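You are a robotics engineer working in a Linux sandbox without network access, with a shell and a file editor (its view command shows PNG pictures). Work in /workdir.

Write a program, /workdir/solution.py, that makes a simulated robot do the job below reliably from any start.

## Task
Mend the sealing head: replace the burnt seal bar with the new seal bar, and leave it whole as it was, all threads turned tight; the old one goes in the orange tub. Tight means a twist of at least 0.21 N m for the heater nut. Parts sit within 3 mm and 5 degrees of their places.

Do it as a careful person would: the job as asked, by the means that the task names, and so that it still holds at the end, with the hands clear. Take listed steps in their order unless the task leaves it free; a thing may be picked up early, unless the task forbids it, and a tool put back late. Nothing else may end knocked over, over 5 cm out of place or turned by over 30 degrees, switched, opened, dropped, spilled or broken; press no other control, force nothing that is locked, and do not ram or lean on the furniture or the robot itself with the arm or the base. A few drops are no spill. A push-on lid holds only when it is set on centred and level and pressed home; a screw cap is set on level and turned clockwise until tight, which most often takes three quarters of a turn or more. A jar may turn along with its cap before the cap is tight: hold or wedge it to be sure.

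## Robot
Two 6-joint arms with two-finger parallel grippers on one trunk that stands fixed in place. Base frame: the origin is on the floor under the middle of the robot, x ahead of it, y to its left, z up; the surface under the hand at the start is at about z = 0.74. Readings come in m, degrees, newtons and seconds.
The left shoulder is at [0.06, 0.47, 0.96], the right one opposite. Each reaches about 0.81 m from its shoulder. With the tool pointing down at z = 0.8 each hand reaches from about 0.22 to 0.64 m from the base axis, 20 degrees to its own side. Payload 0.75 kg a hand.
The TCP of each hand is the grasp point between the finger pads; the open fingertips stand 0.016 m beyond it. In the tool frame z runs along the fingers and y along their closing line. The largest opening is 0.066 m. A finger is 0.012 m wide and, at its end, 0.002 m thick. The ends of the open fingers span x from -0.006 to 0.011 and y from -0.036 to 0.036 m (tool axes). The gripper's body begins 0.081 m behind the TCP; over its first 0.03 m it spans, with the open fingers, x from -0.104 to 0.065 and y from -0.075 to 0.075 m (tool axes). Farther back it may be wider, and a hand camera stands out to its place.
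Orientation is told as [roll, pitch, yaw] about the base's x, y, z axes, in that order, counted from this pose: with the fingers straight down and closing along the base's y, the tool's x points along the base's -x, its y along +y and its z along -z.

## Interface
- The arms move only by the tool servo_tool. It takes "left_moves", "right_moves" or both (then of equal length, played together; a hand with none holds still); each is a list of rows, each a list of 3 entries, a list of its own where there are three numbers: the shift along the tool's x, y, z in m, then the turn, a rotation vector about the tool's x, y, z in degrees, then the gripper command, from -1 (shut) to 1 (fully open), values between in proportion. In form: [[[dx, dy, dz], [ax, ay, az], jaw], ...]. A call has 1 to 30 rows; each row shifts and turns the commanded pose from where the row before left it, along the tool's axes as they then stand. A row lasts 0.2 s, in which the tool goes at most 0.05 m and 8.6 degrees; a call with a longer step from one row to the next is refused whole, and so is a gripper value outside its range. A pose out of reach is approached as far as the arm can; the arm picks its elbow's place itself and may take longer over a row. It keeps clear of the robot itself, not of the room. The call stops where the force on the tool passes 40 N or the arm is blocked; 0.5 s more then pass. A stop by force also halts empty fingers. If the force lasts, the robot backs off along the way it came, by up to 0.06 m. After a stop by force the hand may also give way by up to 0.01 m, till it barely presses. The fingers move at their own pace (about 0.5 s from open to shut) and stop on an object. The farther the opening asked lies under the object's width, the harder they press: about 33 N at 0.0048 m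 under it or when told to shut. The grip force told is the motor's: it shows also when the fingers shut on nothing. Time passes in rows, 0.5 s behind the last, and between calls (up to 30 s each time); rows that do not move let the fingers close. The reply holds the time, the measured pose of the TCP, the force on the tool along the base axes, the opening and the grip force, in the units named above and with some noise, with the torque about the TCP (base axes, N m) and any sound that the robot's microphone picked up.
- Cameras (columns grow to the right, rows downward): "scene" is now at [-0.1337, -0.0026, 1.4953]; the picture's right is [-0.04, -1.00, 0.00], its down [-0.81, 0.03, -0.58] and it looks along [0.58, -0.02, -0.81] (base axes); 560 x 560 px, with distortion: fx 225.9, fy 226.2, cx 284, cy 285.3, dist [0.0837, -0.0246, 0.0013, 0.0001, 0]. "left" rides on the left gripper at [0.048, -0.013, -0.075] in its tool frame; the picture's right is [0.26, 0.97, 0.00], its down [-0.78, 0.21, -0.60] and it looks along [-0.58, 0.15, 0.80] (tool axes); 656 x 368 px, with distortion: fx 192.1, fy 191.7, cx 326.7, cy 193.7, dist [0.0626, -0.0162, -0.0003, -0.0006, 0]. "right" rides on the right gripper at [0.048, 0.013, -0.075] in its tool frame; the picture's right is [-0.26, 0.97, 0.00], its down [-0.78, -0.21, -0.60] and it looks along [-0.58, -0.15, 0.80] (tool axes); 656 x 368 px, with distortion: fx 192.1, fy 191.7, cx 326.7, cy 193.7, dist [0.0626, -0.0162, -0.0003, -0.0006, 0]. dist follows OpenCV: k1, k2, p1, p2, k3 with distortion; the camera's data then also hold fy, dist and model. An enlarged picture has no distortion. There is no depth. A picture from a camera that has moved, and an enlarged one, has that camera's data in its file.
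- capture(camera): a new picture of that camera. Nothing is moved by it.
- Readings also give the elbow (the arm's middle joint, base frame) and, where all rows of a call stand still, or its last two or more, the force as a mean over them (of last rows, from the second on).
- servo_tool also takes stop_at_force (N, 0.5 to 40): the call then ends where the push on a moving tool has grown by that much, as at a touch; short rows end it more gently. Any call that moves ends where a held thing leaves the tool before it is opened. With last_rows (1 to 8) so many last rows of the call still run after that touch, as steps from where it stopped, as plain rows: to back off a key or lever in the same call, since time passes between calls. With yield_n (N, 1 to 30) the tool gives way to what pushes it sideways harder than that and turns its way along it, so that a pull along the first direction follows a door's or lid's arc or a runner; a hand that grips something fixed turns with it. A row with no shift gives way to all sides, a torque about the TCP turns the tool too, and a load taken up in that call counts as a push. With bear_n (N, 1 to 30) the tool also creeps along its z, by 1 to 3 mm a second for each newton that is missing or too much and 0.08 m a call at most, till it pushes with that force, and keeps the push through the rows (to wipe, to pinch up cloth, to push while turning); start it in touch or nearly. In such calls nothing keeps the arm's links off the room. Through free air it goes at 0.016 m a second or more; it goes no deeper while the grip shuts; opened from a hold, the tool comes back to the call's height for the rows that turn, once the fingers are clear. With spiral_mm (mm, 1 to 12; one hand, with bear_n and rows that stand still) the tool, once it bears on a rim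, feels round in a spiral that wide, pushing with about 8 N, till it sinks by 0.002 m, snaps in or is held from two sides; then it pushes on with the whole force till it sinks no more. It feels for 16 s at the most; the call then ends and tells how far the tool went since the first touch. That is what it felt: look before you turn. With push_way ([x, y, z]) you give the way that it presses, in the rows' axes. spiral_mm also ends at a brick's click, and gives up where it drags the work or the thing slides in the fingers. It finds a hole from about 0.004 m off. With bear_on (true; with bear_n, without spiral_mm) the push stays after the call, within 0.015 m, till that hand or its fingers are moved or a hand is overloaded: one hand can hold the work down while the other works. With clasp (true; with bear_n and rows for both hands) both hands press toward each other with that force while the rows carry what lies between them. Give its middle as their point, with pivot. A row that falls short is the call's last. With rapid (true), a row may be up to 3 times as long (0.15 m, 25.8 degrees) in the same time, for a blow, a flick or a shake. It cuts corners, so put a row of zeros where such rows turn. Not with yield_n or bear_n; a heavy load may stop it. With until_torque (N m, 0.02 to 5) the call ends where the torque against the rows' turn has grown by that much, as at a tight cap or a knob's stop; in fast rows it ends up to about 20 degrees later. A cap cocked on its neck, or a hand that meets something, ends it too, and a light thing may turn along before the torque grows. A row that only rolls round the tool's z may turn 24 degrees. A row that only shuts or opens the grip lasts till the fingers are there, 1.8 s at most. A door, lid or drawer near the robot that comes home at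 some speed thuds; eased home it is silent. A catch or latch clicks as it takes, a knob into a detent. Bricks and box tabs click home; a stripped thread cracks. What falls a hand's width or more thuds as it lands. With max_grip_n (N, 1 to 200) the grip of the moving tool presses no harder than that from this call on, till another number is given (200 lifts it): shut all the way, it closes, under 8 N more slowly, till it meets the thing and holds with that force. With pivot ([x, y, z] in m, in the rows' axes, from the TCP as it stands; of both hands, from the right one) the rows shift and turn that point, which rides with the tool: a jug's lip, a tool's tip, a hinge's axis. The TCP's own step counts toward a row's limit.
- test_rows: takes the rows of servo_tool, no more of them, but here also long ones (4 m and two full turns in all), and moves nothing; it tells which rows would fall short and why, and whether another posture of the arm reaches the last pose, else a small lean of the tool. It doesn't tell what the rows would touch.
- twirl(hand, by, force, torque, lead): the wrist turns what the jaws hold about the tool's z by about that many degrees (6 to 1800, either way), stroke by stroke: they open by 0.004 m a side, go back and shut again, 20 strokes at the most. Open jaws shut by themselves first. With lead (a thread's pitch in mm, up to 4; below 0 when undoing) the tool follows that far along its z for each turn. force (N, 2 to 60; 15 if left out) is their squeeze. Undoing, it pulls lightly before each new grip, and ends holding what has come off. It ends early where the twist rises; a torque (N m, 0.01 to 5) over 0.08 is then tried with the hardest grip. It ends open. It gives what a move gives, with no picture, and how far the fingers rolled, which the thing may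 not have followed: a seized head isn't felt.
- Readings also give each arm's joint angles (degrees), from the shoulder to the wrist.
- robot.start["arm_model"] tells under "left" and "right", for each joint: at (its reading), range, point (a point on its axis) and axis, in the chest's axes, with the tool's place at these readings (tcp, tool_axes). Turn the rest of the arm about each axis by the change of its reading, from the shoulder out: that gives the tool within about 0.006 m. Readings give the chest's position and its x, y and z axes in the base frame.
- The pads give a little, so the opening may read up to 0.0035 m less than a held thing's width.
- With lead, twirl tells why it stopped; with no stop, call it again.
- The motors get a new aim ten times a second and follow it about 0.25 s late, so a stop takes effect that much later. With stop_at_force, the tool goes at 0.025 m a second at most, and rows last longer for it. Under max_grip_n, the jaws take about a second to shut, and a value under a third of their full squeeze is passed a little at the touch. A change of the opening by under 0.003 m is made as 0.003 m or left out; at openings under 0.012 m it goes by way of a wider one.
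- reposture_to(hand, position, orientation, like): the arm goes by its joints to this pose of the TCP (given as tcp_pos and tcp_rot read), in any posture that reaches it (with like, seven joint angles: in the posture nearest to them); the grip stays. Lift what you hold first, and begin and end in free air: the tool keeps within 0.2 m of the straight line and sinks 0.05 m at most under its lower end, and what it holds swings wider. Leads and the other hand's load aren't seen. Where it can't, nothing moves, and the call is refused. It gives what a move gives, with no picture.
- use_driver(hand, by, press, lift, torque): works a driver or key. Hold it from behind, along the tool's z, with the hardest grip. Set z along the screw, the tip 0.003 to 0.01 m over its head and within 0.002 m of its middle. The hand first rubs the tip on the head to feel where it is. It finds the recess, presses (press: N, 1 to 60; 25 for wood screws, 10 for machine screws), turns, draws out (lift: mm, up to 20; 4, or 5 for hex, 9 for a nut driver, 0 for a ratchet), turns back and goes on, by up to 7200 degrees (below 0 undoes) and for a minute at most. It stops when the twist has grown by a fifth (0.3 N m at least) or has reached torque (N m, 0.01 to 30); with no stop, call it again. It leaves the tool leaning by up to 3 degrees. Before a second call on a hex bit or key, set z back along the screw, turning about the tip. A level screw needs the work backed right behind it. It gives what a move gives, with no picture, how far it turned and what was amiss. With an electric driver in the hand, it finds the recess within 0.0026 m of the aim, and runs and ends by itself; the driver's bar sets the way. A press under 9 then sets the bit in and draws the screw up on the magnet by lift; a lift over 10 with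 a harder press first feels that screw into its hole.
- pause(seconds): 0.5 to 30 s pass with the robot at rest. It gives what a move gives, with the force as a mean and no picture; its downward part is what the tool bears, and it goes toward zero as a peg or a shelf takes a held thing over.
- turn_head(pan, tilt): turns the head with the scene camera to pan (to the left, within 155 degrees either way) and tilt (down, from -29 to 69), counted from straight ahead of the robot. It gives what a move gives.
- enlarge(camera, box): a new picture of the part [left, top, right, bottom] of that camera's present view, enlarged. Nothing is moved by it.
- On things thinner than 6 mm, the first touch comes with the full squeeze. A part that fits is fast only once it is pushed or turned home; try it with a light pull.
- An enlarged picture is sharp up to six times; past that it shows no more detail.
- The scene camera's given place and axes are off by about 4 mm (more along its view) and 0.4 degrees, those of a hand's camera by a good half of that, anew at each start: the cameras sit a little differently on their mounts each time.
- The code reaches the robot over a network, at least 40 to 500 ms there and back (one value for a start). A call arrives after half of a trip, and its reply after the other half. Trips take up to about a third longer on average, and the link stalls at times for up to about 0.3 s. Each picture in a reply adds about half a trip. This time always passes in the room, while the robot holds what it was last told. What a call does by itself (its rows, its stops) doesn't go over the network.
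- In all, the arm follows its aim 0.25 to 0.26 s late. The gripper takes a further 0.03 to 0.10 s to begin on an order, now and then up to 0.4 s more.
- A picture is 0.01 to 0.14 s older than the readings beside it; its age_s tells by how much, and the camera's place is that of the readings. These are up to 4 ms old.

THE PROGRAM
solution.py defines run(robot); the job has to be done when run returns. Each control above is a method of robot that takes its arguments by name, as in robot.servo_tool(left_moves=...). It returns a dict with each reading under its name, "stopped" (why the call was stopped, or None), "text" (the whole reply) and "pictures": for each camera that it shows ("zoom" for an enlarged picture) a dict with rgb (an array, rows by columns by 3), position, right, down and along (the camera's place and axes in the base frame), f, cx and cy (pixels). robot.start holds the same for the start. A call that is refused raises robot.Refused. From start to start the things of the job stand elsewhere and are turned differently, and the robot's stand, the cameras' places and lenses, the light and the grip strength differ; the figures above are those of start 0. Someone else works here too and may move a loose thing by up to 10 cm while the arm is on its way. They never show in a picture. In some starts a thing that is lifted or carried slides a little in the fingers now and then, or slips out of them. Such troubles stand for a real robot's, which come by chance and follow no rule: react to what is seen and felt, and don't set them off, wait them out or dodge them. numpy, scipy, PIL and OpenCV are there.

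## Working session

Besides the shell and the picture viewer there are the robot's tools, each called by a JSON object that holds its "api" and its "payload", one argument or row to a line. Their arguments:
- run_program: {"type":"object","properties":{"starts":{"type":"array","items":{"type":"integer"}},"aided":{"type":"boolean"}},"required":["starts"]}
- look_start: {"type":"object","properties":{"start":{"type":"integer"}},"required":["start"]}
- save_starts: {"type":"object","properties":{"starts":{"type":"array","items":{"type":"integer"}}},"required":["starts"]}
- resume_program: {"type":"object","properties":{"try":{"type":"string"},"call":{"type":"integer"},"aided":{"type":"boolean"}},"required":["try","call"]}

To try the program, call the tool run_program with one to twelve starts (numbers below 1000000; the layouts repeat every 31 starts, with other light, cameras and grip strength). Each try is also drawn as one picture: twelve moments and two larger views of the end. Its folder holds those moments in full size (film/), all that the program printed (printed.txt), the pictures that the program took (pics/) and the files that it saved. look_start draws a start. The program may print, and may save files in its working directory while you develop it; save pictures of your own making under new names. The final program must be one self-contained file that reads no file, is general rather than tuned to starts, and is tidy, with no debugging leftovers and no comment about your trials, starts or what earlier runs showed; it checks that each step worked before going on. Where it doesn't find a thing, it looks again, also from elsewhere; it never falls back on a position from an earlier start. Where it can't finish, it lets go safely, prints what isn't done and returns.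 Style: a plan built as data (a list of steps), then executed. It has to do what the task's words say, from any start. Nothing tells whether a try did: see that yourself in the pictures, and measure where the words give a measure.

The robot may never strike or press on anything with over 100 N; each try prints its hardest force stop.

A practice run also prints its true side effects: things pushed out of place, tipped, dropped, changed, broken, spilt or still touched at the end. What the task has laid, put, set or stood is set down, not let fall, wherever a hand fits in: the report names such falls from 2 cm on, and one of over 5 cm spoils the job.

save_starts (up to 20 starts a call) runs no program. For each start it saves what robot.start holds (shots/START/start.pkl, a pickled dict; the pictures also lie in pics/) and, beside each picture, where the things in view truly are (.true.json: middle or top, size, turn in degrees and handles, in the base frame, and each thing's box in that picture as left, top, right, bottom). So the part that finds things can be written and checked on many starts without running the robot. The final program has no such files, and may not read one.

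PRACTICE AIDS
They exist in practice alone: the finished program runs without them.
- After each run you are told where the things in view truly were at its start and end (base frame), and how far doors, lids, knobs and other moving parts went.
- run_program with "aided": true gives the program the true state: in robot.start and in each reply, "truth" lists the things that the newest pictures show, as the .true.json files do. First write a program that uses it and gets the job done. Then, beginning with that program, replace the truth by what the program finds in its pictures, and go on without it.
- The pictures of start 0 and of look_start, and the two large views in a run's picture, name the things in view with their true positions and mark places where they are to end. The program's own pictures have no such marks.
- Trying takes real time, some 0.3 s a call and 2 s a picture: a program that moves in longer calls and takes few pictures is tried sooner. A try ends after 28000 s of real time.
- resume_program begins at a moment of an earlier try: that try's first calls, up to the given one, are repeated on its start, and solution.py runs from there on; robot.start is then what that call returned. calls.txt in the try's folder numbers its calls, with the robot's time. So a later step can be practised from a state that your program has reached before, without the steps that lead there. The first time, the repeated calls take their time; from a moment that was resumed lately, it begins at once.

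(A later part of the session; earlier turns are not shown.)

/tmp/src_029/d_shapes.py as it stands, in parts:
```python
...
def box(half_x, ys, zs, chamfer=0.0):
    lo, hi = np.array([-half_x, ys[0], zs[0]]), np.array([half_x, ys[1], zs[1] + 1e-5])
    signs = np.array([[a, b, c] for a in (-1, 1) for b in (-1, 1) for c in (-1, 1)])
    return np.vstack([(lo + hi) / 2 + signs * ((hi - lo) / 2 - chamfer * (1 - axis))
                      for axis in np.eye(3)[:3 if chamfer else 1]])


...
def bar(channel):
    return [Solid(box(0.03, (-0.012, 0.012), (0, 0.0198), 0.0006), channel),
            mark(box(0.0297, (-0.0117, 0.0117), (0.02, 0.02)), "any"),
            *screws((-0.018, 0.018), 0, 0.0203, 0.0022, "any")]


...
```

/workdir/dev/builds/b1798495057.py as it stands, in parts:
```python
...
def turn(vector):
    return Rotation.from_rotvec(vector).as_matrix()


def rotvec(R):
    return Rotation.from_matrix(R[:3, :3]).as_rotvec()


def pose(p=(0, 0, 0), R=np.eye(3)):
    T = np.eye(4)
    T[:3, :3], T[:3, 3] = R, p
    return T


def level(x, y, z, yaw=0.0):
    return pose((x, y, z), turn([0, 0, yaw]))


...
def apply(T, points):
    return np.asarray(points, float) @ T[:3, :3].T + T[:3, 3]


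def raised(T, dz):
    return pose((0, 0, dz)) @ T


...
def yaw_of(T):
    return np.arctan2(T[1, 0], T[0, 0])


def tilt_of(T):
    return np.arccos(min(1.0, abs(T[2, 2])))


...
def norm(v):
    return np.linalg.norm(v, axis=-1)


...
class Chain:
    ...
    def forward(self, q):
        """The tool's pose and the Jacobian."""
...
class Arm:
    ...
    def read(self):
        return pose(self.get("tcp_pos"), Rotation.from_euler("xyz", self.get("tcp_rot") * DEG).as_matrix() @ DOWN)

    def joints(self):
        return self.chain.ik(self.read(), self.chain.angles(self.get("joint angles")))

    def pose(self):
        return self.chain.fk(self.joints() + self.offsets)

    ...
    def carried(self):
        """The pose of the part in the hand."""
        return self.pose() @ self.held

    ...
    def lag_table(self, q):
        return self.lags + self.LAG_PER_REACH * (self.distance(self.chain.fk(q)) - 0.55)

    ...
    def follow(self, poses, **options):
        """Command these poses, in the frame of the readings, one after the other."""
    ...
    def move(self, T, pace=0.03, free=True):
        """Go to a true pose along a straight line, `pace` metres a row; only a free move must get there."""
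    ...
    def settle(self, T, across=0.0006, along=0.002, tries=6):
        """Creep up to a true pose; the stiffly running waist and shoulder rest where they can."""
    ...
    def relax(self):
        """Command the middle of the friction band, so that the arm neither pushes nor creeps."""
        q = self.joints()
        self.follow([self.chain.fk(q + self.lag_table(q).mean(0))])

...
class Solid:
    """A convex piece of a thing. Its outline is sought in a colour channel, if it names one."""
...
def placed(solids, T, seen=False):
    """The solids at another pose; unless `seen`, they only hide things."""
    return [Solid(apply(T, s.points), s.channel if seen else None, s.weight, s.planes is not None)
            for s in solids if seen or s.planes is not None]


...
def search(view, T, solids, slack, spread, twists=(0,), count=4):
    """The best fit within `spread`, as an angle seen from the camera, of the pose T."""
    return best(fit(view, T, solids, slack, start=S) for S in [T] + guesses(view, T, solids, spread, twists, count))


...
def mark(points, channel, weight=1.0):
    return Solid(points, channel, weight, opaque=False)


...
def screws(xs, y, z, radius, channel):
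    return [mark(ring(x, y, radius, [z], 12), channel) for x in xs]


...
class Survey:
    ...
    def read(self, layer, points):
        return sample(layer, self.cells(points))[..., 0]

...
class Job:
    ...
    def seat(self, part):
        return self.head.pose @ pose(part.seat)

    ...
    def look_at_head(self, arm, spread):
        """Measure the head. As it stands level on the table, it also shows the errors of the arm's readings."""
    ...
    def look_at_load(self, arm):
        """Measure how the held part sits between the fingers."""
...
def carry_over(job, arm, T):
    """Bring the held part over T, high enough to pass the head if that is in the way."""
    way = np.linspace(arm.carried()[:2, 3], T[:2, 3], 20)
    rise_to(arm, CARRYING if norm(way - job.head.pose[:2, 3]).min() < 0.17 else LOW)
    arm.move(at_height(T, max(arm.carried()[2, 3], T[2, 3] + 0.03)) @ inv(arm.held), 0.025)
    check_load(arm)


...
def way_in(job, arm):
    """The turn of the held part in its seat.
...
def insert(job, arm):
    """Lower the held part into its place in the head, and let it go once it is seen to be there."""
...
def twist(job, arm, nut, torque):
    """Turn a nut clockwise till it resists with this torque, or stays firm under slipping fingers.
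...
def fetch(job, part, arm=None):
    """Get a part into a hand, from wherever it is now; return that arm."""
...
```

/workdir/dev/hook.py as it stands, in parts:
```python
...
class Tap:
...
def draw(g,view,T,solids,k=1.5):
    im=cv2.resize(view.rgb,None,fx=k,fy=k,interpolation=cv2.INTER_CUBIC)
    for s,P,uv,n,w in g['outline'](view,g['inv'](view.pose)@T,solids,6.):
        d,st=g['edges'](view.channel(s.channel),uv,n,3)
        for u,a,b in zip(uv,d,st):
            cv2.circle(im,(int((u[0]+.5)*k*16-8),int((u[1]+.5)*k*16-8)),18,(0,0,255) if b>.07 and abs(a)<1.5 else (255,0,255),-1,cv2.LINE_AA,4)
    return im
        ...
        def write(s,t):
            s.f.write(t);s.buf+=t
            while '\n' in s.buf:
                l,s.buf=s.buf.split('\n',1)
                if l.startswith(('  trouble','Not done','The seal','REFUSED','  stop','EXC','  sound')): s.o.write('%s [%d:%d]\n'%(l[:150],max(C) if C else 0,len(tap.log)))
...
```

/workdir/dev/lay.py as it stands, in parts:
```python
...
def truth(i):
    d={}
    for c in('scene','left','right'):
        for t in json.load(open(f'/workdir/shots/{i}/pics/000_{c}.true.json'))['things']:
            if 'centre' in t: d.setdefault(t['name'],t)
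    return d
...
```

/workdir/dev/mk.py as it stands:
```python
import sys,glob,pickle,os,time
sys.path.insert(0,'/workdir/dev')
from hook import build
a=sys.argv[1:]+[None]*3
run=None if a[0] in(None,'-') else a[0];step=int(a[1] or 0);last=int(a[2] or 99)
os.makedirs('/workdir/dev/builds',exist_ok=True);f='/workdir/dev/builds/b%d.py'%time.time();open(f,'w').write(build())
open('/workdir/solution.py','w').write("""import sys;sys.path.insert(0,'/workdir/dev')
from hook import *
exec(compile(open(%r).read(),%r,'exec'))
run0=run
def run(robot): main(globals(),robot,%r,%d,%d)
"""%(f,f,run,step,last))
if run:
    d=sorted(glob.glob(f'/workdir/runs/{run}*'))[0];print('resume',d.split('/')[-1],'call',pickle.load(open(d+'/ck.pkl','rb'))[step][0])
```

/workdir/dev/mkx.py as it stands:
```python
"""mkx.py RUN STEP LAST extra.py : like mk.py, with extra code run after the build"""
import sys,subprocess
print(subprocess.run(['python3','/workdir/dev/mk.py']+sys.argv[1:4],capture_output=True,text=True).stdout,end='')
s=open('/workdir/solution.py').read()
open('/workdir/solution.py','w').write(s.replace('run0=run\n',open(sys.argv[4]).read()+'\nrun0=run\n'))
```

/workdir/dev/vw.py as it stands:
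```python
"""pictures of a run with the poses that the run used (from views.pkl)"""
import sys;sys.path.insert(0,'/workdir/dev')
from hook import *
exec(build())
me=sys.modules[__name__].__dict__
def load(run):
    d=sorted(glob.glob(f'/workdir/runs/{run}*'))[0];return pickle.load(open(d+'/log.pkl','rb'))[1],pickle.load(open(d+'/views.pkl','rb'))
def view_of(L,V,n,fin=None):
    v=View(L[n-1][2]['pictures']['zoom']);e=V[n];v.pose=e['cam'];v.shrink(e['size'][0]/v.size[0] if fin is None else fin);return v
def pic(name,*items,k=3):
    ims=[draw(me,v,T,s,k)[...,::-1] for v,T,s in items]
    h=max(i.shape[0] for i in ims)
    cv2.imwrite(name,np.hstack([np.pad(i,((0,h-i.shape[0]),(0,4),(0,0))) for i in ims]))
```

```bash
cd /workdir; cat > /tmp/z.py <<'E'
import sys;sys.path.insert(0,'/workdir/dev')
from vw import *
L,V=load('031_start16')
print([(n,V[n]['tag']) for n in sorted(V)][:12])
print({t['name']:t.get('size') for t in L[290][2]['truth']} if 'truth' in L[290][2] else None)
L2,V2=load('030_start28')
ns=[n for n in sorted(V) if V[n]['tag']=='load']
n=ns[3];v=view_of(L,V,n,1);print(v.size,v.f)
a=draw(me,v,V[n]['R'],[Solid(p,c,w,o) for p,c,w,o in V[n]['solids']],1.6)[...,::-1]
b=cv2.resize(v.rgb,None,fx=1.6,fy=1.6,interpolation=cv2.INTER_CUBIC)[...,::-1]
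cv2.imwrite('/tmp/m.png',np.hstack([a,b]))
E
python3 /tmp/z.py
```

```text
[(281, 'see new bar'), (283, 'see new bar'), (287, 'load'), (290, 'see head'), (292, 'load'), (293, 'see head'), (298, 'load'), (299, 'see head'), (301, 'load'), (302, 'see head'), (305, 'load'), (306, 'see head')]
{'head carrier': [0.17, 0.096, 0.076], 'new seal bar': [0.06, 0.024, 0.02], 'heater block': [0.14, 0.03, 0.026], 'heater nut': [0.029, 0.029, 0.018], 'burnt seal bar': [0.06, 0.024, 0.02], 'orange tub': [0.15, 0.11, 0.035], 'leaflet': [0.42, 0.193, 0.265]}
[656 373] [411.6 411.6]
```

View /tmp/m.png

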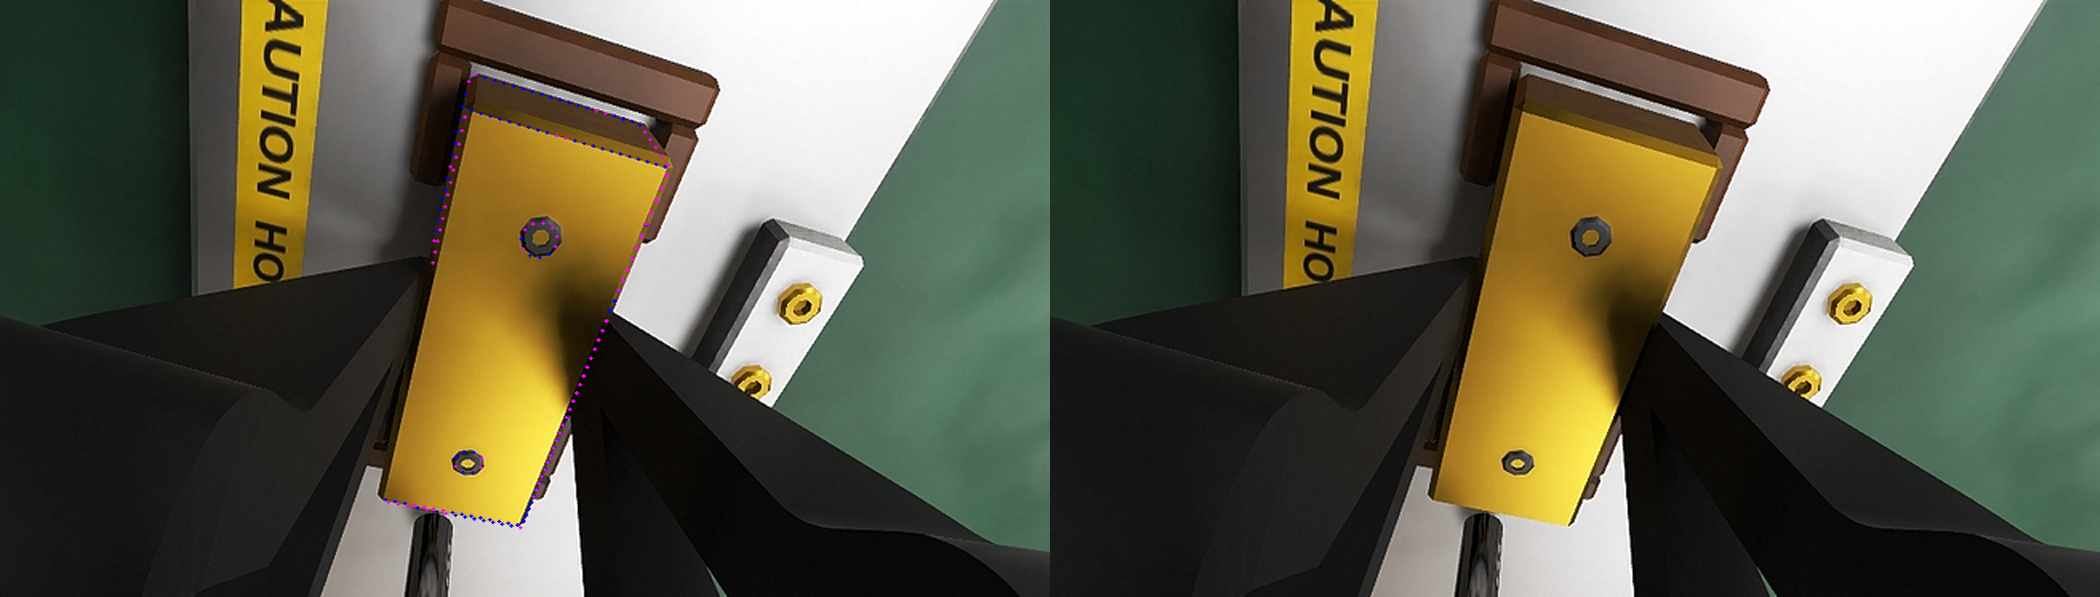

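```bash
cd /workdir; cat > dev/cal.py <<'E'
"""pairs of a load view and a head view, with truth"""
from vw import *
def kabsch(A,B):
    a,b=A.mean(0),B.mean(0);U,S,Vt=np.linalg.svd((B-b).T@(A-a));R=U@np.diag([1,1,np.linalg.det(U@Vt)])@Vt;return pose(b-R@a,R)
def pairs(runs,name,npts,old):
    out=[]
    for run in runs:
        L,V=load(run)
        for n in sorted(V):
            if V[n]['tag']=='load' and n+1 in V and V[n+1]['tag']=='see head' and len(V[n]['solids'][0][0])==len(old) and V[n]['solids'][0][1]==npts:
                tr=L[n][2].get('truth',[]);h=[t for t in tr if t['name']=='head carrier' and 'centre' in t];b=[t for t in tr if t['name']==name and 'centre' in t]
                if not(h and b): continue
                held=kabsch(old,V[n]['solids'][0][0]);P=V[n]['R']@held;H=V[n+1]['R']
                b=min(b,key=lambda t:norm(np.array(t['centre'])-P[:3,3]))
                fing=[Solid(p) for p,c,w,o in V[n]['solids'][-2:]]
                out.append(dict(run=run,n=n,view=view_of(L,V,n),tool=V[n]['R'],held=held,H=H,hs=V[n+1]['sc'],fing=fing,d=np.array(b['centre'])-h[0]['centre']+[0,0,.038],hyaw=h[0]['yaw']*DEG,tilt=b['tilt']))
    return out
def errs(P,solids,mid,pitch=8):
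    E=[]
    for p in P:
        S=placed(solids,p['held'],True)+p['fing']
        T,sc=search(p['view'],p['tool'],S,[0.006,0.002,0.006,0.4*DEG,pitch*DEG,0.4*DEG],0.03,count=2)
        B=T@p['held'];Hl=level(*p['H'][:3,3],yaw_of(p['H']))
        est=apply(inv(p['H'])@B,[0,0,mid]);true=turn([0,0,-p['hyaw']])@p['d']
        e=(inv(p['H'])@T)[:3,:3].T@(est-true)
        E.append([*(e*1000),sc,tilt_of(inv(p['H'])@B)/DEG-p['tilt']])
    return np.array(E)
E
cat > /tmp/z.py <<'E'
import sys;sys.path.insert(0,'/workdir/dev')
from cal import *
runs=['031_start16']+['030_start%d'%k for k in (1,2,3,10,16,28)]+['028_start17','028_start28']
P=pairs(runs,'new seal bar','yellow',bar('yellow')[0].points);print(len(P))
def mk(c,sx=.018,r=.0022,zs=.0203):
    return [Solid(box(0.03,(-0.012,0.012),(0,0.02),c),'yellow'),mark(box(0.03-c,(-0.012+c,0.012-c),(0.02,0.02)),'any'),*screws((-sx,sx),0,zs,r,'any')]
for nm,S in [('old',bar('yellow'))]+[(str(a),mk(*a)) for a in [(.001,),(.0012,),(.0015,),(.0018,),(.0015,.018,.0025,.0206),(.0015,.0185,.0025,.0206),(.0012,.018,.0025,.0206)]]:
    E=errs(P,S,.01);print(nm,E.mean(0),E.std(0))
E
python3 /tmp/z.py
```

```text
38
old [-1.05  0.16  1.93  0.74 -0.14] [0.43 0.36 0.62 0.04 0.89]
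(0.001,) [-0.72  0.03  1.5   0.7   0.49] [0.44 0.41 0.59 0.04 1.28]
(0.0012,) [-0.62  0.02  1.4   0.66  0.76] [0.42 0.4  0.69 0.05 1.69]
(0.0015,) [-0.47  0.03  1.14  0.58  1.02] [0.45 0.41 0.72 0.04 1.87]
(0.0018,) [-0.42  0.02  0.85  0.54  1.07] [0.44 0.39 0.6  0.03 1.88]
(0.0015, 0.018, 0.0025, 0.0206) [-0.53  0.03  1.28  0.59  1.19] [0.42 0.39 0.69 0.04 1.66]
(0.0015, 0.0185, 0.0025, 0.0206) [-0.56  0.05  1.11  0.54  0.93] [0.39 0.41 0.78 0.03 1.73]
(0.0012, 0.018, 0.0025, 0.0206) [-0.65  0.03  1.47  0.66  0.7 ] [0.43 0.39 0.63 0.05 1.52]
```

```bash
cd /workdir; cat > /tmp/z.py <<'E'
import sys;sys.path.insert(0,'/workdir/dev')
from cal import *
runs=['031_start16']+['030_start%d'%k for k in (1,2,3,10,16,28)]+['028_start17','028_start28']
def scaled(S,k,mid): return [Solid((s.points-[0,0,mid])*k+[0,0,mid],s.channel,s.weight,s.planes is not None) for s in S]
P=pairs(runs,'new seal bar','yellow',bar('yellow')[0].points);print(len(P))
def mk(hx,hy,z0,z1,c,sx,r): return [Solid(box(hx,(-hy,hy),(z0,z1),c),'yellow'),mark(box(hx-.0003,(-hy+.0003,hy-.0003),(z1+.0002,z1+.0002)),'any'),*screws((-sx,sx),0,z1+.0005,r,'any')]
for nm,S in [('.98',scaled(bar('yellow'),.98,.01))]+[(str(a),mk(*a)) for a in [(.0294,.0117,.0004,.0196,.0006,.0177,.0023),(.0294,.0118,.0004,.0196,.0006,.018,.0024),(.0293,.0118,.0008,.0194,.0004,.018,.0024)]]:
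    E=errs(P,S,.01);print(nm,E.mean(0),E.std(0))
P=pairs(runs,'heater block','red',BLOCK[0].points);print(len(P))
E=errs(P,BLOCK,.013);print('block',E.mean(0),E.std(0),np.median(E,0))
P=pairs(runs,'heater nut','any',NUT[0].points);print(len(P))
E=errs(P,NUT,.009,4);print('nut',E.mean(0),E.std(0),np.median(E,0))
E
python3 /tmp/z.py
```

```text
38
.98 [-0.15 -0.05  0.29  0.73 -0.07] [0.43 0.35 0.63 0.05 1.04]
(0.0294, 0.0117, 0.0004, 0.0196, 0.0006, 0.0177, 0.0023) [-0.11 -0.06  0.2   0.75 -0.07] [0.43 0.39 0.6  0.05 1.03]
(0.0294, 0.0118, 0.0004, 0.0196, 0.0006, 0.018, 0.0024) [-0.16 -0.09  0.33  0.76 -0.08] [0.42 0.35 0.51 0.07 0.68]
(0.0293, 0.0118, 0.0008, 0.0194, 0.0004, 0.018, 0.0024) [ 0.   -0.15 -0.1   0.76  0.05] [0.41 0.36 0.55 0.05 0.78]
16
block [ 0.01  0.3   1.14  0.69 -0.19] [0.55 0.74 1.2  0.05 0.51] [ 0.06  0.25  0.98  0.7  -0.33]
50
nut [ 0.34  0.96  0.59  0.73 -0.51] [1.3  1.43 1.28 0.06 1.14] [-0.01  0.63  0.45  0.72 -0.58]
```

```bash
cd /workdir; python3 - <<'E'
def sub(f,a,b):
    s=open(f).read(); assert s.count(a)==1,(f,a,s.count(a)); open(f,'w').write(s.replace(a,b))
sub('src/d_shapes.py','''    return [Solid(box(0.03, (-0.012, 0.012), (0, 0.0198), 0.0006), channel),
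            mark(box(0.0297, (-0.0117, 0.0117), (0.02, 0.02)), "any"),
            *screws((-0.018, 0.018), 0, 0.0203, 0.0022, "any")]''','''    return [Solid(box(0.0293, (-0.0118, 0.0118), (0.0008, 0.0194), 0.0004), channel),
            mark(box(0.029, (-0.0115, 0.0115), (0.0196, 0.0196)), "any"),
            *screws((-0.018, 0.018), 0, 0.0199, 0.0024, "any")]''')
E
cat > dev/x_ledge.py <<'E'
def wiggle(arm,T,radius,turns=3):
    q=arm.chain.ik(T,arm.joints()+arm.offsets)-arm.offsets
    table=arm.lag_table(q);lag=table.mean(0);lag[1]=table[0,1]
    C=arm.chain.fk(q+lag)
    s=np.linspace(0,1,8*turns+1)
    r=radius*np.minimum(1,2*(1-s))
    arm.follow([pose((a*np.cos(b),a*np.sin(b),0))@C for a,b in zip(r,2*np.pi*turns*s)])
def exp(job,part):
    arm=fetch(job,part);tap=job.robot;twist=way_in(job,arm)
    def tool(h,a=(0,0)): return job.seat(part)@twist@pose((*a,h))@inv(arm.held)
    def rel(): M=inv(job.seat(part)@twist)@arm.carried();return np.r_[M[:3,3]*1000,rotvec(M)/DEG].round(1)
    def true():
        b=tap.truth['new seal bar'][0];h=tap.truth['head carrier'][0]
        return (turn([0,0,-yaw_of(job.seat(part)@twist)])@(np.array(b['centre'])-h['centre'])*1000+[0,0,6]).round(1),b['tilt'],h['centre']
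    def look(): job.look_at_load(arm);job.look_at_head(arm,NARROW)
    carry_over(job,arm,job.seat(part)@twist);job.look_at_head(arm,WIDE)
    for a,rad in [((0,1.5),3),((0,-1.5),3),((1.5,0),3),((-1.5,0),3),((1.2,1.2),3),((-1.2,-1.2),2),((0,1.5),2),((0,-1.5),2),((1.5,0),2),((-1.5,1),4),((1,-1.5),4)]:
        a=np.array(a)*.001
        arm.move(tool(.014,a),.01);look();arm.settle(tool(.009,a),.0005);r0=rel()
        arm.move(tool(-.001,a),.003,free=False);r1=rel()
        wiggle(arm,tool(-.003,a),rad*.001);F=arm.get('contact_force');r2=rel();arm.relax();look()
        print('X',a*1000,rad,r0[:3],'->',r1[:3],'wig',r2[:3],F,'seen',rel(),'true',true())
        arm.move(raised(arm.pose(),.012),.004)
PLAN[9]=('exp',exp,'new bar')
E
python3 dev/mkx.py 030_start16 9 9 dev/x_ledge.py
```

```text
resume 030_start16 call 274
```

{"api": "resume_program", "payload": {
  "try": "030_start16",
  "call": 274,
  "aided": true
}}

```text
start 16: the program ran to its end; ended at 707 s after 157 calls; force stops 0; side effects: w seal bar is still touched; picture: runs/032_start16/film.png
truly, at the start (base frame, m): head carrier middle [0.446, 0.045, 0.778], turned -59.0 degrees; new seal bar middle [0.311, 0.196, 0.75], turned 144.0 degrees; heater block middle [0.446, 0.045, 0.795], turned -59.0 degrees; heater nut middle [0.418, 0.091, 0.809], turned -59.0 degrees; heater nut middle [0.474, -0.002, 0.809], turned -59.0 degrees; burnt seal bar middle [0.446, 0.045, 0.772], turned -59.0 degrees; orange tub top [0.394, -0.216, 0.743], turned -114.0 degrees; orange tub middle [0.394, -0.216, 0.757], turned -114.0 degrees; repair kit board middle [0.444, 0.446, 0.744], turned -82.0 degrees
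truly, at the end (base frame, m): head carrier middle [0.324, -0.008, 0.778], turned -61.0 degrees; new seal bar middle [0.325, -0.009, 0.788], turned 119.0 degrees; heater block middle [0.345, -0.336, 0.753], turned 152.0 degrees; heater nut middle [0.403, 0.185, 0.749], turned -30.0 degrees; heater nut middle [0.276, -0.184, 0.749], turned -126.0 degrees; burnt seal bar middle [0.392, -0.219, 0.754], turned -113.0 degrees; orange tub top [0.394, -0.216, 0.743], turned -114.0 degrees; orange tub middle [0.394, -0.216, 0.757], turned -114.0 degrees; leaflet middle [0.736, 0.151, 0.873], turned -89.0 degrees
The sealing head is mended. [10:431]
calls 431 real 369
```

```bash
cd /workdir; grep "^X" runs/032_start16/trace.txt | tr -s ' ' | cut -c1-330
```

```text
X [0. 1.5] 3 [0.2 1.5 9.2] -> [1.6 1.1 2.6] wig [2.3 1.3 2.5] [-3.7 6.9 8.8] seen [2.2 1.1 4. 0.3 0.4 0.2] true (array([1.8, 1.3, 4. ]), 0, [0.324, -0.008, 0.778])
X [ 0. -1.5] 3 [-0.4 -1.7 9.3] -> [-0.9 -1. 3.2] wig [ 1.8 -1.2 2.1] [ 0.5 2.3 10.7] seen [ 2. -0.5 3. 0. -2.3 -0. ] true (array([ 2.2, -0.1, 2. ]), 3, [0.324, -0.008, 0.778])
X [1.5 0. ] 3 [1.5 0.2 8.1] -> [1.3 0.1 1.4] wig [ 1.5 -0.1 1.2] [-0.7 2. 11.5] seen [ 3.4 0.5 0.2 0.2 -5.1 -0. ] true (array([ 0.9, -0.5, 2. ]), 3, [0.324, -0.008, 0.778])
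X [-1.5 0. ] 3 [-2. -0.2 9.4] -> [-2.5 0.1 2.4] wig [ 1.8 -0.6 -0.1] [-0.1 0.5 5.4] seen [ 1.5 -0.2 1.2 0.2 0.6 0.1] true (array([ 0.9, -0.5, 3. ]), 4, [0.324, -0.008, 0.778])
X [1.2 1.2] 3 [1.4 1.5 7.6] -> [1.5 1.1 1.2] wig [2.1 1.3 0.6] [-6. 12.8 6.6] seen [ 2.3 1. 3.1 0.3 -0.5 0.5] true (array([1.8, 1.3, 3. ]), 0, [0.324, -0.008, 0.778])
X [-1.2 -1.2] 2 [-1.6 -1.1 10.3] -> [-0.7 -2. 2.9] wig [ 0.2 -1.9 2.7] [-0.5 2.1 12. ] seen [-0.4 -1.7 4.6 0.2 0.5 0.2] true (array([-0.5, -0.9, 4. ]), 1, [0.324, -0.008, 0.778])
X [0. 1.5] 2 [-0.3 1.6 9.7] -> [1.4 1.5 3.8] wig [2.4 1.1 3.2] [-1.5 2. 10.6] seen [ 2.5 1.4 3.3 0.1 -0.3 0.4] true (array([2.3, 2.1, 3. ]), 0, [0.324, -0.008, 0.778])
X [ 0. -1.5] 2 [-2.5 -0.8 6.5] -> [-1.6 -0.9 1.5] wig [-0.2 -1. -0.4] [ 1.8 -0.4 7.7] seen [-0.8 -0.5 0.9 0.2 0.5 0.1] true (array([-0.9, 0.5, -0. ]), 0, [0.324, -0.008, 0.778])
X [1.5 0. ] 2 [ 1.6 -0.4 8.9] -> [0.7 0.4 0.5] wig [0.7 0.3 0. ] [-3.1 3.8 7.4] seen [-0.3 0.2 2.4 0.3 1.3 0.3] true (array([0.5, 0.9, 2. ]), 0, [0.324, -0.008, 0.778])
X [-1.5 1. ] 4 [-1.5 0.7 7.8] -> [-1.4 0.5 4.1] wig [0.4 0.4 3.1] [-9.5 13.7 7. ] seen [0.3 0.7 3.4 0.2 0.5 0.2] true (array([0.5, 0.9, 3. ]), 1, [0.324, -0.008, 0.778])
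X [ 1. -1.5] 4 [ 0.7 -1.1 7.8] -> [ 0.8 -1.2 2.9] wig [ 1.9 -1.1 2.7] [-2.4 3.7 9. ] seen [ 1.8 -0.1 3.6 0.2 -0.6 0.1] true (array([ 2.2, -0.1, 2. ]), 2, [0.324, -0.008, 0.778])
```

```bash
cd /workdir; cat > dev/x_ledge.py <<'E'
def exp(job,part):
    arm=fetch(job,part);tap=job.robot;twist=way_in(job,arm)
    def tool(h,a=(0,0)): return job.seat(part)@twist@pose((*a,h))@inv(arm.held)
    def rel(): M=inv(job.seat(part)@twist)@arm.carried();return np.r_[M[:3,3]*1000,rotvec(M)/DEG].round(1)
    def true():
        b=tap.truth['new seal bar'][0];h=tap.truth['head carrier'][0]
        return (turn([0,0,-yaw_of(job.seat(part)@twist)])@(np.array(b['centre'])-h['centre'])*1000+[0,0,6]).round(1),b['tilt']
    def look(): job.look_at_load(arm);job.look_at_head(arm,NARROW)
    carry_over(job,arm,job.seat(part)@twist);job.look_at_head(arm,WIDE)
    for k in range(10):
        n=len(tap.log);o=[]
        arm.move(tool(.013),.01);look();arm.settle(tool(.007),.0004,.0015);o+=[rel()[:3]];job.look_at_head(arm,NARROW);o+=[rel()[:3]]
        for h in (.005,.003,.001,-.001):
            arm.settle(tool(h),.0003,.001,4 if h>.002 else 1);o+=[rel()[:3]]
        F=arm.get('contact_force');look()
        print('X',*o,F,'seen',rel(),'true',true(),len(tap.log)-n)
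        arm.move(raised(arm.pose(),.02)@pose((.004*(k%3-1),.004*(k%2-.5),0)),.004)
PLAN[9]=('exp',exp,'new bar')
E
python3 dev/mkx.py 030_start16 9 9 dev/x_ledge.py
```

```text
resume 030_start16 call 274
```

{"api": "resume_program", "payload": {
  "try": "030_start16",
  "call": 274,
  "aided": true
}}

```text
start 16: the program ran to its end; ended at 722 s after 224 calls; force stops 0; side effects: w seal bar is still touched; picture: runs/033_start16/film.png
truly, at the start (base frame, m): head carrier middle [0.446, 0.045, 0.778], turned -59.0 degrees; new seal bar middle [0.311, 0.196, 0.75], turned 144.0 degrees; heater block middle [0.446, 0.045, 0.795], turned -59.0 degrees; heater nut middle [0.418, 0.091, 0.809], turned -59.0 degrees; heater nut middle [0.474, -0.002, 0.809], turned -59.0 degrees; burnt seal bar middle [0.446, 0.045, 0.772], turned -59.0 degrees; orange tub top [0.394, -0.216, 0.743], turned -114.0 degrees; orange tub middle [0.394, -0.216, 0.757], turned -114.0 degrees; repair kit board middle [0.444, 0.446, 0.744], turned -82.0 degrees
truly, at the end (base frame, m): head carrier middle [0.324, -0.008, 0.778], turned -61.0 degrees; new seal bar middle [0.326, -0.011, 0.792], turned 119.0 degrees; heater block middle [0.345, -0.336, 0.753], turned 152.0 degrees; heater nut middle [0.403, 0.185, 0.749], turned -30.0 degrees; heater nut middle [0.276, -0.184, 0.749], turned -126.0 degrees; burnt seal bar middle [0.392, -0.219, 0.754], turned -113.0 degrees; orange tub top [0.394, -0.216, 0.743], turned -114.0 degrees; orange tub middle [0.394, -0.216, 0.757], turned -114.0 degrees; leaflet middle [0.736, 0.151, 0.873], turned -89.0 degrees
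The sealing head is mended. [10:498]
calls 498 real 377
```

```bash
cd /workdir; grep "^X" runs/033_start16/trace.txt | tr -s ' ' | cut -c1-330
```

```text
X [0.1 0.3 7.3] [0.2 0.2 7.5] [1.1 0.2 5.9] [0.1 0.3 3.2] [-1. 0.3 -0. ] [-0.7 0.3 -0.1] [ 2.7 -4.2 9.3] seen [-1. 0.6 0.7 -0. 0.5 0.2] true (array([-0.9, 0.5, -0. ]), 0) 14
X [0.3 0.8 7.9] [0.3 1.2 8. ] [-0.3 0.1 6. ] [-1. -0. 2.7] [ 0.2 -0.2 2.2] [ 0.2 -0.2 0.2] [0. 0.5 7.7] seen [ 0.4 -0.1 0.6 -0.1 -0.4 -0. ] true (array([ 0., 0., -0.]), 0) 21
X [-0.2 0.3 5.7] [-0.1 0.3 5.4] [-0.1 0.3 5.4] [ 1.1 -0. 3.3] [-0.7 -0.3 2. ] [ 0.2 0.1 -0.4] [ 3.3 -4.9 11.9] seen [ 0.1 0.3 0.2 0.3 -0.2 0. ] true (array([ 0., 0., -0.]), 0) 18
X [0.4 0.2 6.1] [0.4 0.3 6.2] [0.5 0.5 5.5] [ 1. -0.1 4.4] [ 2.4 -0. 2.3] [ 1.9 -0.1 1. ] [ 4.6 -8.4 8.5] seen [ 2. 0.2 2. -0.1 -2.8 0. ] true (array([1.4, 0.4, 1. ]), 3) 22
X [ 1.9 -0.5 9.3] [ 1.8 -0.6 9.3] [ 0.9 -0.2 6.6] [ 0.1 -0.1 2.1] [-0. -0.2 0.9] [ 0.2 -0.2 0.4] [0.4 0.9 1.1] seen [ 0.3 0.5 0.7 -0. 0.1 0.1] true (array([ 0.5, 0.9, -0. ]), 0) 20
X [1.7 0.3 9.3] [1.6 0.3 9.3] [-0.1 0.2 4.8] [ 0.1 -0.1 2.4] [ 0.5 -0.2 2.4] [ 0.5 -0.3 2.3] [-3.9 7.8 3.5] seen [ 0.6 -0.6 3.3 -0.1 -0.6 0.1] true (array([0., 0., 3.]), 1) 18
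X [-0.6 0.3 6.6] [-0.7 0.5 6.9] [1.5 0.3 7.4] [ 0.4 -0.1 3.1] [0.7 0.2 1.3] [0.6 0.3 1.4] [-5.6 10.7 3.4] seen [ 1. 0.4 2.1 0.2 -2.6 -0.3] true (array([0.5, 0.9, 2. ]), 3) 21
X [-1.8 -0.5 5.3] [-1.7 -0.3 5.1] [-0.2 -0.3 4.2] [-1.1 -0.3 3.1] [0.1 0.4 0.8] [0.5 0.4 0.1] [ 1.9 -5.2 8.5] seen [ 0.4 0.5 0.6 -0.2 0.2 0.2] true (array([ 0.5, 0.9, -0. ]), 0) 19
X [-1.9 -0.8 6.6] [-1.9 -0.7 6.4] [-0.8 -0.4 3.8] [-0.7 -0.5 4.3] [1.7 0.1 2.2] [1.5 0. 1.8] [ 4.1 -7.1 7.5] seen [ 2.1 0.2 2.1 -0. -2.7 0. ] true (array([1.4, 0.4, 1. ]), 3) 22
X [-1.4 -0.1 6.7] [-1.5 -0.2 7.2] [ 0.9 -0.2 6. ] [0.1 0.4 3.5] [0.7 0.2 2.2] [ 0.8 -0.5 0.2] [ 6. -9.7 5.9] seen [ 0.3 -0.3 0.3 0.2 0.3 -0. ] true (array([0., 0., 1.]), 3) 22
```

```bash
cd /workdir; cat > dev/jl.py <<'E'
"""joint-level log: commanded and actual joint changes per call"""
from vw import *
def jl(run,side):
    d=sorted(glob.glob(f'/workdir/runs/{run}*'))[0];S,L=pickle.load(open(d+'/log.pkl','rb'))
    class J: reading=S
    j=J();j.reading=S;a=Arm(j,side);C=a.command;out=[]
    for i,(nm,kw,r) in enumerate(L):
        if isinstance(r,str) or 'left_tcp_pos' not in r: continue
        j.reading=r
        rows=kw.get(side+'_moves')
        if rows:
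            for s,b,jaw in rows: C=C@pose(s,turn(np.array(b)*DEG))
            if r['stopped'] or 'bear_n' in kw: C=a.read()
        q=a.joints();out.append((i+1,bool(rows) and len(rows),q,a.chain.ik(C,q),a.read(),a.get('contact_force'),r['time_s']))
    return out,a
if __name__=='__main__':
    o,a=jl(sys.argv[1],sys.argv[2]);np.set_printoptions(formatter={'float':lambda x:'%5.2f'%x})
    for p,c in zip(o,o[1:]):
        if int(sys.argv[3])<=c[0]<=int(sys.argv[4]): print(c[0],int(c[1]),'dcmd',(c[3]-p[3])[:5]/DEG,'dq',(c[2]-p[2])[:5]/DEG,'lag',(c[3]-c[2])[:5]/DEG,'z %.1f'%(c[4][2,3]*1000))
    print(np.degrees(c[2]) ,'\n',a.chain.forward(c[2])[1][:3]*DEG*1000)
E
cd dev; python3 jl.py 033_start16 left 348 412
```

```text
348 2 dcmd [-0.47  4.37 -2.47  0.63  0.46] dq [-0.34  1.53 -1.79  0.75  0.48] lag [-0.13  0.36 -0.67  0.00  0.57] z 805.3
351 1 dcmd [-0.00 -0.00  1.57 -0.29 -1.76] dq [-0.02  0.23  0.34 -0.19 -0.97] lag [-0.12  0.13  0.56 -0.10 -0.22] z 801.4
352 1 dcmd [-0.00 -0.00  0.00  0.20  0.78] dq [ 0.02  0.03  0.53  0.11  0.03] lag [-0.13  0.10  0.03 -0.00  0.53] z 798.6
353 1 dcmd [ 0.00 -0.00 -0.90 -0.20  0.19] dq [-0.02  0.17 -0.79 -0.13  0.72] lag [-0.12 -0.07 -0.09 -0.07 -0.00] z 800.8
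354 1 dcmd [ 0.00 -0.00  0.00  0.20 -0.44] dq [-0.01  0.02 -0.21  0.11 -0.30] lag [-0.11 -0.08  0.13  0.01 -0.14] z 801.7
355 1 dcmd [ 0.00 -0.00  0.00 -0.00  0.64] dq [-0.02  0.09  0.05  0.00 -0.01] lag [-0.09 -0.17  0.08  0.01  0.51] z 800.6
356 1 dcmd [ 0.00 -0.00  0.00 -0.00  0.21] dq [-0.01  0.03  0.02 -0.00  0.03] lag [-0.08 -0.21  0.06  0.01  0.69] z 800.2
358 1 dcmd [ 0.00 -0.00  0.59  0.14 -1.09] dq [-0.00  0.04  0.09  0.00 -0.05] lag [-0.08 -0.24  0.55  0.15 -0.35] z 799.4
359 1 dcmd [-0.00 -0.00  0.00  0.12 -0.00] dq [ 0.03 -0.03  0.31  0.23 -0.48] lag [-0.10 -0.21  0.24  0.04  0.12] z 798.2
360 1 dcmd [-0.00 -0.00 -0.60 -0.34  0.29] dq [-0.02  0.09 -0.64 -0.23  0.55] lag [-0.09 -0.30  0.28 -0.07 -0.13] z 800.4
361 1 dcmd [ 0.00 -0.00  0.57  0.22 -0.18] dq [-0.02 -0.09  0.36  0.01 -0.27] lag [-0.06 -0.21  0.48  0.14 -0.04] z 799.5
362 1 dcmd [-0.00 -0.00  0.51  0.16 -0.73] dq [ 0.02  0.05  0.51  0.24 -0.76] lag [-0.08 -0.26  0.49  0.06 -0.01] z 796.6
363 1 dcmd [ 0.00 -0.00  0.00 -0.28  0.19] dq [-0.00  0.06  0.12  0.00 -0.08] lag [-0.08 -0.33  0.36 -0.23  0.26] z 795.4
364 1 dcmd [ 0.00 -0.00 -0.74 -0.14  0.44] dq [-0.04 -0.05 -0.23 -0.23  0.38] lag [-0.04 -0.28 -0.15 -0.14  0.32] z 796.9
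365 1 dcmd [-0.00 -0.00  0.00  0.40 -0.40] dq [ 0.01  0.05 -0.42  0.21  0.26] lag [-0.04 -0.33  0.27  0.05 -0.34] z 798.5
366 1 dcmd [-0.00 -0.00  0.82  0.00 -0.84] dq [ 0.02 -0.01  0.48 -0.08 -1.07] lag [-0.07 -0.32  0.62  0.13 -0.11] z 796.3
367 1 dcmd [-0.00 -0.00  0.67  0.00 -0.46] dq [ 0.00 -0.14  0.57  0.02 -0.63] lag [-0.07 -0.18  0.71  0.12  0.07] z 794.9
370 7 dcmd [-0.27 -3.27 -3.00  0.01  3.44] dq [-0.21 -0.61 -2.06  0.13  3.37] lag [-0.13 -2.84 -0.23 -0.01  0.14] z 810.6
371 2 dcmd [ 0.45  4.67 -2.07 -0.46  2.78] dq [ 0.26  1.18 -1.49 -0.46  2.29] lag [ 0.06  0.65 -0.81 -0.00  0.62] z 806.7
374 1 dcmd [-0.00  0.98 -0.61  0.16 -0.68] dq [ 0.06  1.28 -0.78 -0.00  0.01] lag [ 0.00  0.35 -0.65  0.16 -0.06] z 798.3
375 1 dcmd [ 0.00 -0.00 -0.43 -0.30  0.88] dq [-0.03  0.20 -0.52 -0.01  0.33] lag [ 0.03  0.14 -0.55 -0.12  0.49] z 798.9
376 1 dcmd [ 0.00 -2.71  1.44 -0.00 -0.86] dq [ 0.02 -0.04  0.59  0.01 -0.55] lag [ 0.01 -2.53  0.30 -0.14  0.19] z 796.4
377 1 dcmd [ 0.00 -0.47  0.09  0.00 -0.00] dq [-0.01 -0.16  0.25 -0.11  0.11] lag [ 0.02 -2.84  0.14 -0.03  0.08] z 796.7
378 1 dcmd [-0.00 -0.00 -1.39  0.17  0.91] dq [-0.03 -0.08 -1.03  0.31  0.69] lag [ 0.05 -2.76 -0.22 -0.17  0.30] z 802.5
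379 1 dcmd [-0.00 -0.00  0.93 -0.17 -0.48] dq [ 0.03 -0.07  0.09 -0.11 -0.20] lag [ 0.02 -2.69  0.62 -0.22  0.03] z 802.7
381 1 dcmd [-0.00 -0.00  0.88 -0.18 -0.84] dq [ 0.03 -0.09  0.91  0.01 -0.72] lag [-0.01 -2.60  0.59 -0.42 -0.10] z 799.1
382 1 dcmd [ 0.00 -0.00  0.14 -0.27 -0.33] dq [-0.03  0.01  0.45 -0.41 -0.76] lag [ 0.02 -2.61  0.28 -0.28  0.33] z 796.7
383 1 dcmd [ 0.00 -0.00 -0.90  0.40  0.46] dq [ 0.06 -0.19 -0.01  0.32  0.28] lag [-0.04 -2.43 -0.62 -0.20  0.51] z 798.6
384 1 dcmd [ 0.00 -0.00  0.00 -0.29 -0.48] dq [ 0.01 -0.06 -0.17 -0.22 -0.07] lag [-0.05 -2.37 -0.45 -0.28  0.10] z 799.9
385 1 dcmd [-0.17  3.20 -0.26  0.42  0.47] dq [ 0.00  0.65 -0.20  0.11  0.16] lag [-0.22  0.18 -0.50  0.04  0.41] z 794.8
386 1 dcmd [-0.13 -0.00 -0.32  0.17  0.31] dq [-0.09  0.22 -0.57  0.09  0.46] lag [-0.26 -0.04 -0.25  0.11  0.26] z 795.5
387 1 dcmd [-0.00 -0.00  0.79 -0.00 -0.46] dq [ 0.00  0.08  0.09 -0.00 -0.16] lag [-0.27 -0.12  0.46  0.11 -0.03] z 794.3
388 1 dcmd [-0.00 -0.00  0.39  0.00 -0.59] dq [-0.04  0.01  0.09  0.12 -0.20] lag [-0.23 -0.13  0.76 -0.00 -0.42] z 793.8
391 7 dcmd [ 0.49 -4.34 -1.66  0.00  2.91] dq [ 0.17 -1.82 -0.54  0.07  2.24] lag [ 0.09 -2.65 -0.35 -0.07  0.25] z 813.9
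392 2 dcmd [-0.32  3.46  1.29 -0.07 -1.47] dq [-0.07  0.32  1.23 -0.07 -1.84] lag [-0.16  0.49 -0.30 -0.06  0.62] z 804.7
395 1 dcmd [ 0.00  0.61 -0.61 -0.23  0.06] dq [-0.10  0.72 -0.01  0.00 -0.01] lag [-0.07  0.38 -0.90 -0.29  0.69] z 797.9
396 1 dcmd [ 0.00 -0.00 -0.63  0.36  0.32] dq [ 0.05  0.32 -1.18  0.09  0.66] lag [-0.12  0.06 -0.35 -0.03  0.35] z 800.6
397 1 dcmd [ 0.00 -0.00  0.00  0.00  0.20] dq [-0.03  0.01 -0.05  0.10 -0.06] lag [-0.08  0.04 -0.31 -0.13  0.61] z 800.7
398 1 dcmd [-0.00 -0.00  0.00  0.00  0.32] dq [-0.02  0.02 -0.09 -0.13  0.69] lag [-0.06  0.02 -0.22 -0.00  0.25] z 801.0
399 1 dcmd [-0.00 -2.55  1.19  0.15 -1.31] dq [-0.02 -0.08  0.80  0.14 -1.23] lag [-0.04 -2.45  0.17  0.01  0.17] z 797.8
400 1 dcmd [-0.00 -0.00 -1.15  0.08  0.92] dq [ 0.00  0.02 -1.17 -0.02  1.14] lag [-0.04 -2.47  0.19  0.11 -0.04] z 803.3
402 1 dcmd [ 0.00 -0.00  1.00  0.10 -0.86] dq [-0.02  0.01  0.52  0.20 -0.59] lag [-0.01 -2.48  0.67 -0.00 -0.31] z 800.7
403 1 dcmd [ 0.19 -0.00  0.35 -0.59 -0.27] dq [ 0.02 -0.10  0.34 -0.29 -0.29] lag [ 0.16 -2.39  0.67 -0.30 -0.29] z 799.9
404 1 dcmd [ 0.00 -0.00  0.20  0.42 -0.19] dq [ 0.01 -0.07  0.37  0.10 -0.37] lag [ 0.14 -2.31  0.50  0.02 -0.11] z 798.8
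405 1 dcmd [ 0.00 -0.00  0.37  0.07 -0.61] dq [ 0.02  0.01  0.49  0.02 -0.80] lag [ 0.12 -2.33  0.39  0.07  0.08] z 796.3
406 1 dcmd [ 0.00 -0.00  0.27 -0.00 -0.49] dq [ 0.01 -0.01  0.03  0.01 -0.12] lag [ 0.12 -2.31  0.63  0.06 -0.30] z 796.3
407 1 dcmd [-0.00  3.10 -0.89  0.00  0.43] dq [ 0.04 -0.17  0.35 -0.09 -0.39] lag [ 0.07  0.96 -0.61  0.15  0.53] z 796.2
410 7 dcmd [-0.40 -6.21  2.21 -0.00  1.07] dq [-0.27 -2.62  1.17  0.28  1.37] lag [-0.06 -2.63  0.43 -0.13  0.23] z 815.5
411 3 dcmd [ 0.38  5.15 -2.68 -0.55  0.71] dq [ 0.16  2.09 -1.35 -0.31  0.25] lag [ 0.17  0.43 -0.90 -0.36  0.70] z 802.3
[59.60 57.53 44.37  3.44 87.48 -0.59] 
 [[-8.33 -1.31 -2.28 -2.98 -1.75 -0.00]
 [-4.64  2.23  3.89 -1.80  2.96  0.00]
 [-0.00 -9.53 -4.56  0.20  0.57  0.00]]
```

```bash
cd /workdir/dev; cat > /tmp/z.py <<'E'
import sys;sys.path.insert(0,'/workdir/dev')
from jl import *
for run,lo in (('033_start16',290),('032_start16',290)):
    o,a=jl(run,'left');L,V=load(run)
    X=[];Y=[]
    for c in o:
        if c[0]>lo:
            r=L[c[0]-1][2];w=np.r_[r['left_contact_force'],r['left_wrist_torque']];J=a.chain.forward(c[2])[1]
            X.append(c[3]-c[2]);Y.append(-J.T@w)
    X=np.array(X);Y=np.array(Y)
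    for j in range(6):
        p=np.polyfit(X[:,j],Y[:,j],1);print(j,'k %.1f c %.2f res %.2f'%(p[0],p[1],np.std(Y[:,j]-np.polyval(p,X[:,j]))),'lag pct',np.percentile(X[:,j]/DEG,[2,25,50,75,98]))
E
python3 /tmp/z.py
```

```text
0 k 82.3 c 0.03 res 0.29 lag pct [-0.23 -0.1  -0.04  0.02  0.17]
1 k 27.8 c -0.45 res 2.01 lag pct [-2.83 -1.94 -0.28  0.05  0.61]
2 k 180.9 c -0.71 res 1.98 lag pct [-0.87 -0.3   0.13  0.45  0.91]
3 k 4.5 c 0.01 res 0.12 lag pct [-0.34 -0.17 -0.04  0.08  0.26]
4 k -50.6 c 0.04 res 1.54 lag pct [-0.47 -0.1   0.15  0.35  0.72]
5 k 1.9 c 0.00 res 0.03 lag pct [-0.38 -0.18 -0.03  0.13  0.36]
0 k 54.1 c 0.09 res 0.35 lag pct [-0.39 -0.15 -0.04  0.05  0.18]
1 k 45.1 c -0.18 res 2.55 lag pct [-2.92 -2.25  0.13  0.53  1.15]
2 k 146.0 c -0.01 res 2.17 lag pct [-1.52 -0.7  -0.34 -0.01  0.5 ]
3 k 9.3 c 0.03 res 0.13 lag pct [-0.28 -0.08 -0.03  0.08  0.24]
4 k -26.5 c -0.37 res 1.88 lag pct [-0.49  0.09  0.34  0.65  1.21]
5 k 1.3 c 0.00 res 0.03 lag pct [-0.46 -0.23 -0.11  0.05  0.45]
```

```bash
cd /workdir; cat > dev/x_ledge.py <<'E'
STIFF=np.array([80,80,80,10,10,10.])
def press(arm,forces):
    q=arm.joints();J=arm.chain.forward(q)[1];mid=arm.lag_table(q).mean(0);mid[1]=arm.lag_table(q)[0,1]
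    arm.follow([arm.chain.fk(q+mid+J[:3].T@F/STIFF) for F in np.array(forces,float)])
def exp(job,part):
    arm=fetch(job,part);tap=job.robot;twist=way_in(job,arm)
    def tool(h,a=(0,0)): return job.seat(part)@twist@pose((*a,h))@inv(arm.held)
    def rel(): M=inv(job.seat(part)@twist)@arm.carried();return np.r_[M[:3,3]*1000,rotvec(M)/DEG].round(1)
    def true():
        b=tap.truth['new seal bar'][0];h=tap.truth['head carrier'][0]
        return (turn([0,0,-yaw_of(job.seat(part)@twist)])@(np.array(b['centre'])-h['centre'])*1000+[0,0,6]).round(1),b['tilt']
    def look(): job.look_at_load(arm);job.look_at_head(arm,NARROW)
    carry_over(job,arm,job.seat(part)@twist);job.look_at_head(arm,WIDE)
    for k,a in enumerate([(0,1.5),(0,-1.5),(2,0),(-2,0),(1.5,1.5),(-1.5,-1.5),(0,2.5),(0,-2.5),(-3,1),(3,-1)]):
        a=np.array(a)*.001;o=[]
        arm.move(tool(.013,a),.01);look();arm.move(tool(0,a),.003,free=False);o+=[rel()[:3]]
        if k%2==0:
            press(arm,[(0,0,-2),(0,0,-4),(0,0,-4)]);o+=['p4',rel()[:3]]
            press(arm,[(0,0,-6),(0,0,-9),(0,0,-9)]);o+=['p9',rel()[:3]]
            arm.relax();look();o+=['seen',rel(),true()]
        s=np.linspace(0,1,17);r=2.5*np.minimum(1,2*(1-s))
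        press(arm,np.c_[r*np.cos(4*np.pi*s),r*np.sin(4*np.pi*s),-4+0*s]);o+=['wig',rel()[:3]]
        arm.relax();look()
        print('X',a*1000,*o,'seen',rel(),true())
        arm.move(raised(arm.pose(),.02),.004)
PLAN[9]=('exp',exp,'new bar')
E
python3 dev/mkx.py 030_start16 9 9 dev/x_ledge.py
```

```text
resume 030_start16 call 274
```

{"api": "resume_program", "payload": {
  "try": "030_start16",
  "call": 274,
  "aided": true
}}

```text
start 16: the program ran to its end; ended at 665 s after 131 calls; force stops 1, the hardest at 47 N; side effects: w seal bar is still touched; picture: runs/034_start16/film.png
truly, at the start (base frame, m): head carrier middle [0.446, 0.045, 0.778], turned -59.0 degrees; new seal bar middle [0.311, 0.196, 0.75], turned 144.0 degrees; heater block middle [0.446, 0.045, 0.795], turned -59.0 degrees; heater nut middle [0.418, 0.091, 0.809], turned -59.0 degrees; heater nut middle [0.474, -0.002, 0.809], turned -59.0 degrees; burnt seal bar middle [0.446, 0.045, 0.772], turned -59.0 degrees; orange tub top [0.394, -0.216, 0.743], turned -114.0 degrees; orange tub middle [0.394, -0.216, 0.757], turned -114.0 degrees; repair kit board middle [0.444, 0.446, 0.744], turned -82.0 degrees
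truly, at the end (base frame, m): head carrier middle [0.319, 0.001, 0.778], turned -61.0 degrees; new seal bar middle [0.32, -0.002, 0.801], turned 119.0 degrees; heater block middle [0.345, -0.336, 0.753], turned 152.0 degrees; heater nut middle [0.403, 0.185, 0.749], turned -30.0 degrees; heater nut middle [0.276, -0.184, 0.749], turned -126.0 degrees; burnt seal bar middle [0.392, -0.219, 0.754], turned -113.0 degrees; orange tub top [0.394, -0.216, 0.743], turned -114.0 degrees; orange tub middle [0.394, -0.216, 0.757], turned -114.0 degrees; leaflet middle [0.736, 0.151, 0.873], turned -89.0 degrees
  stop 401 stopped in row 9 (left hand): the force on the tool passed its limit at 47 N (the readings are from after the stop); the commanded pose is  [9:400]
The sealing head is mended. [10:405]
calls 405 real 298
```

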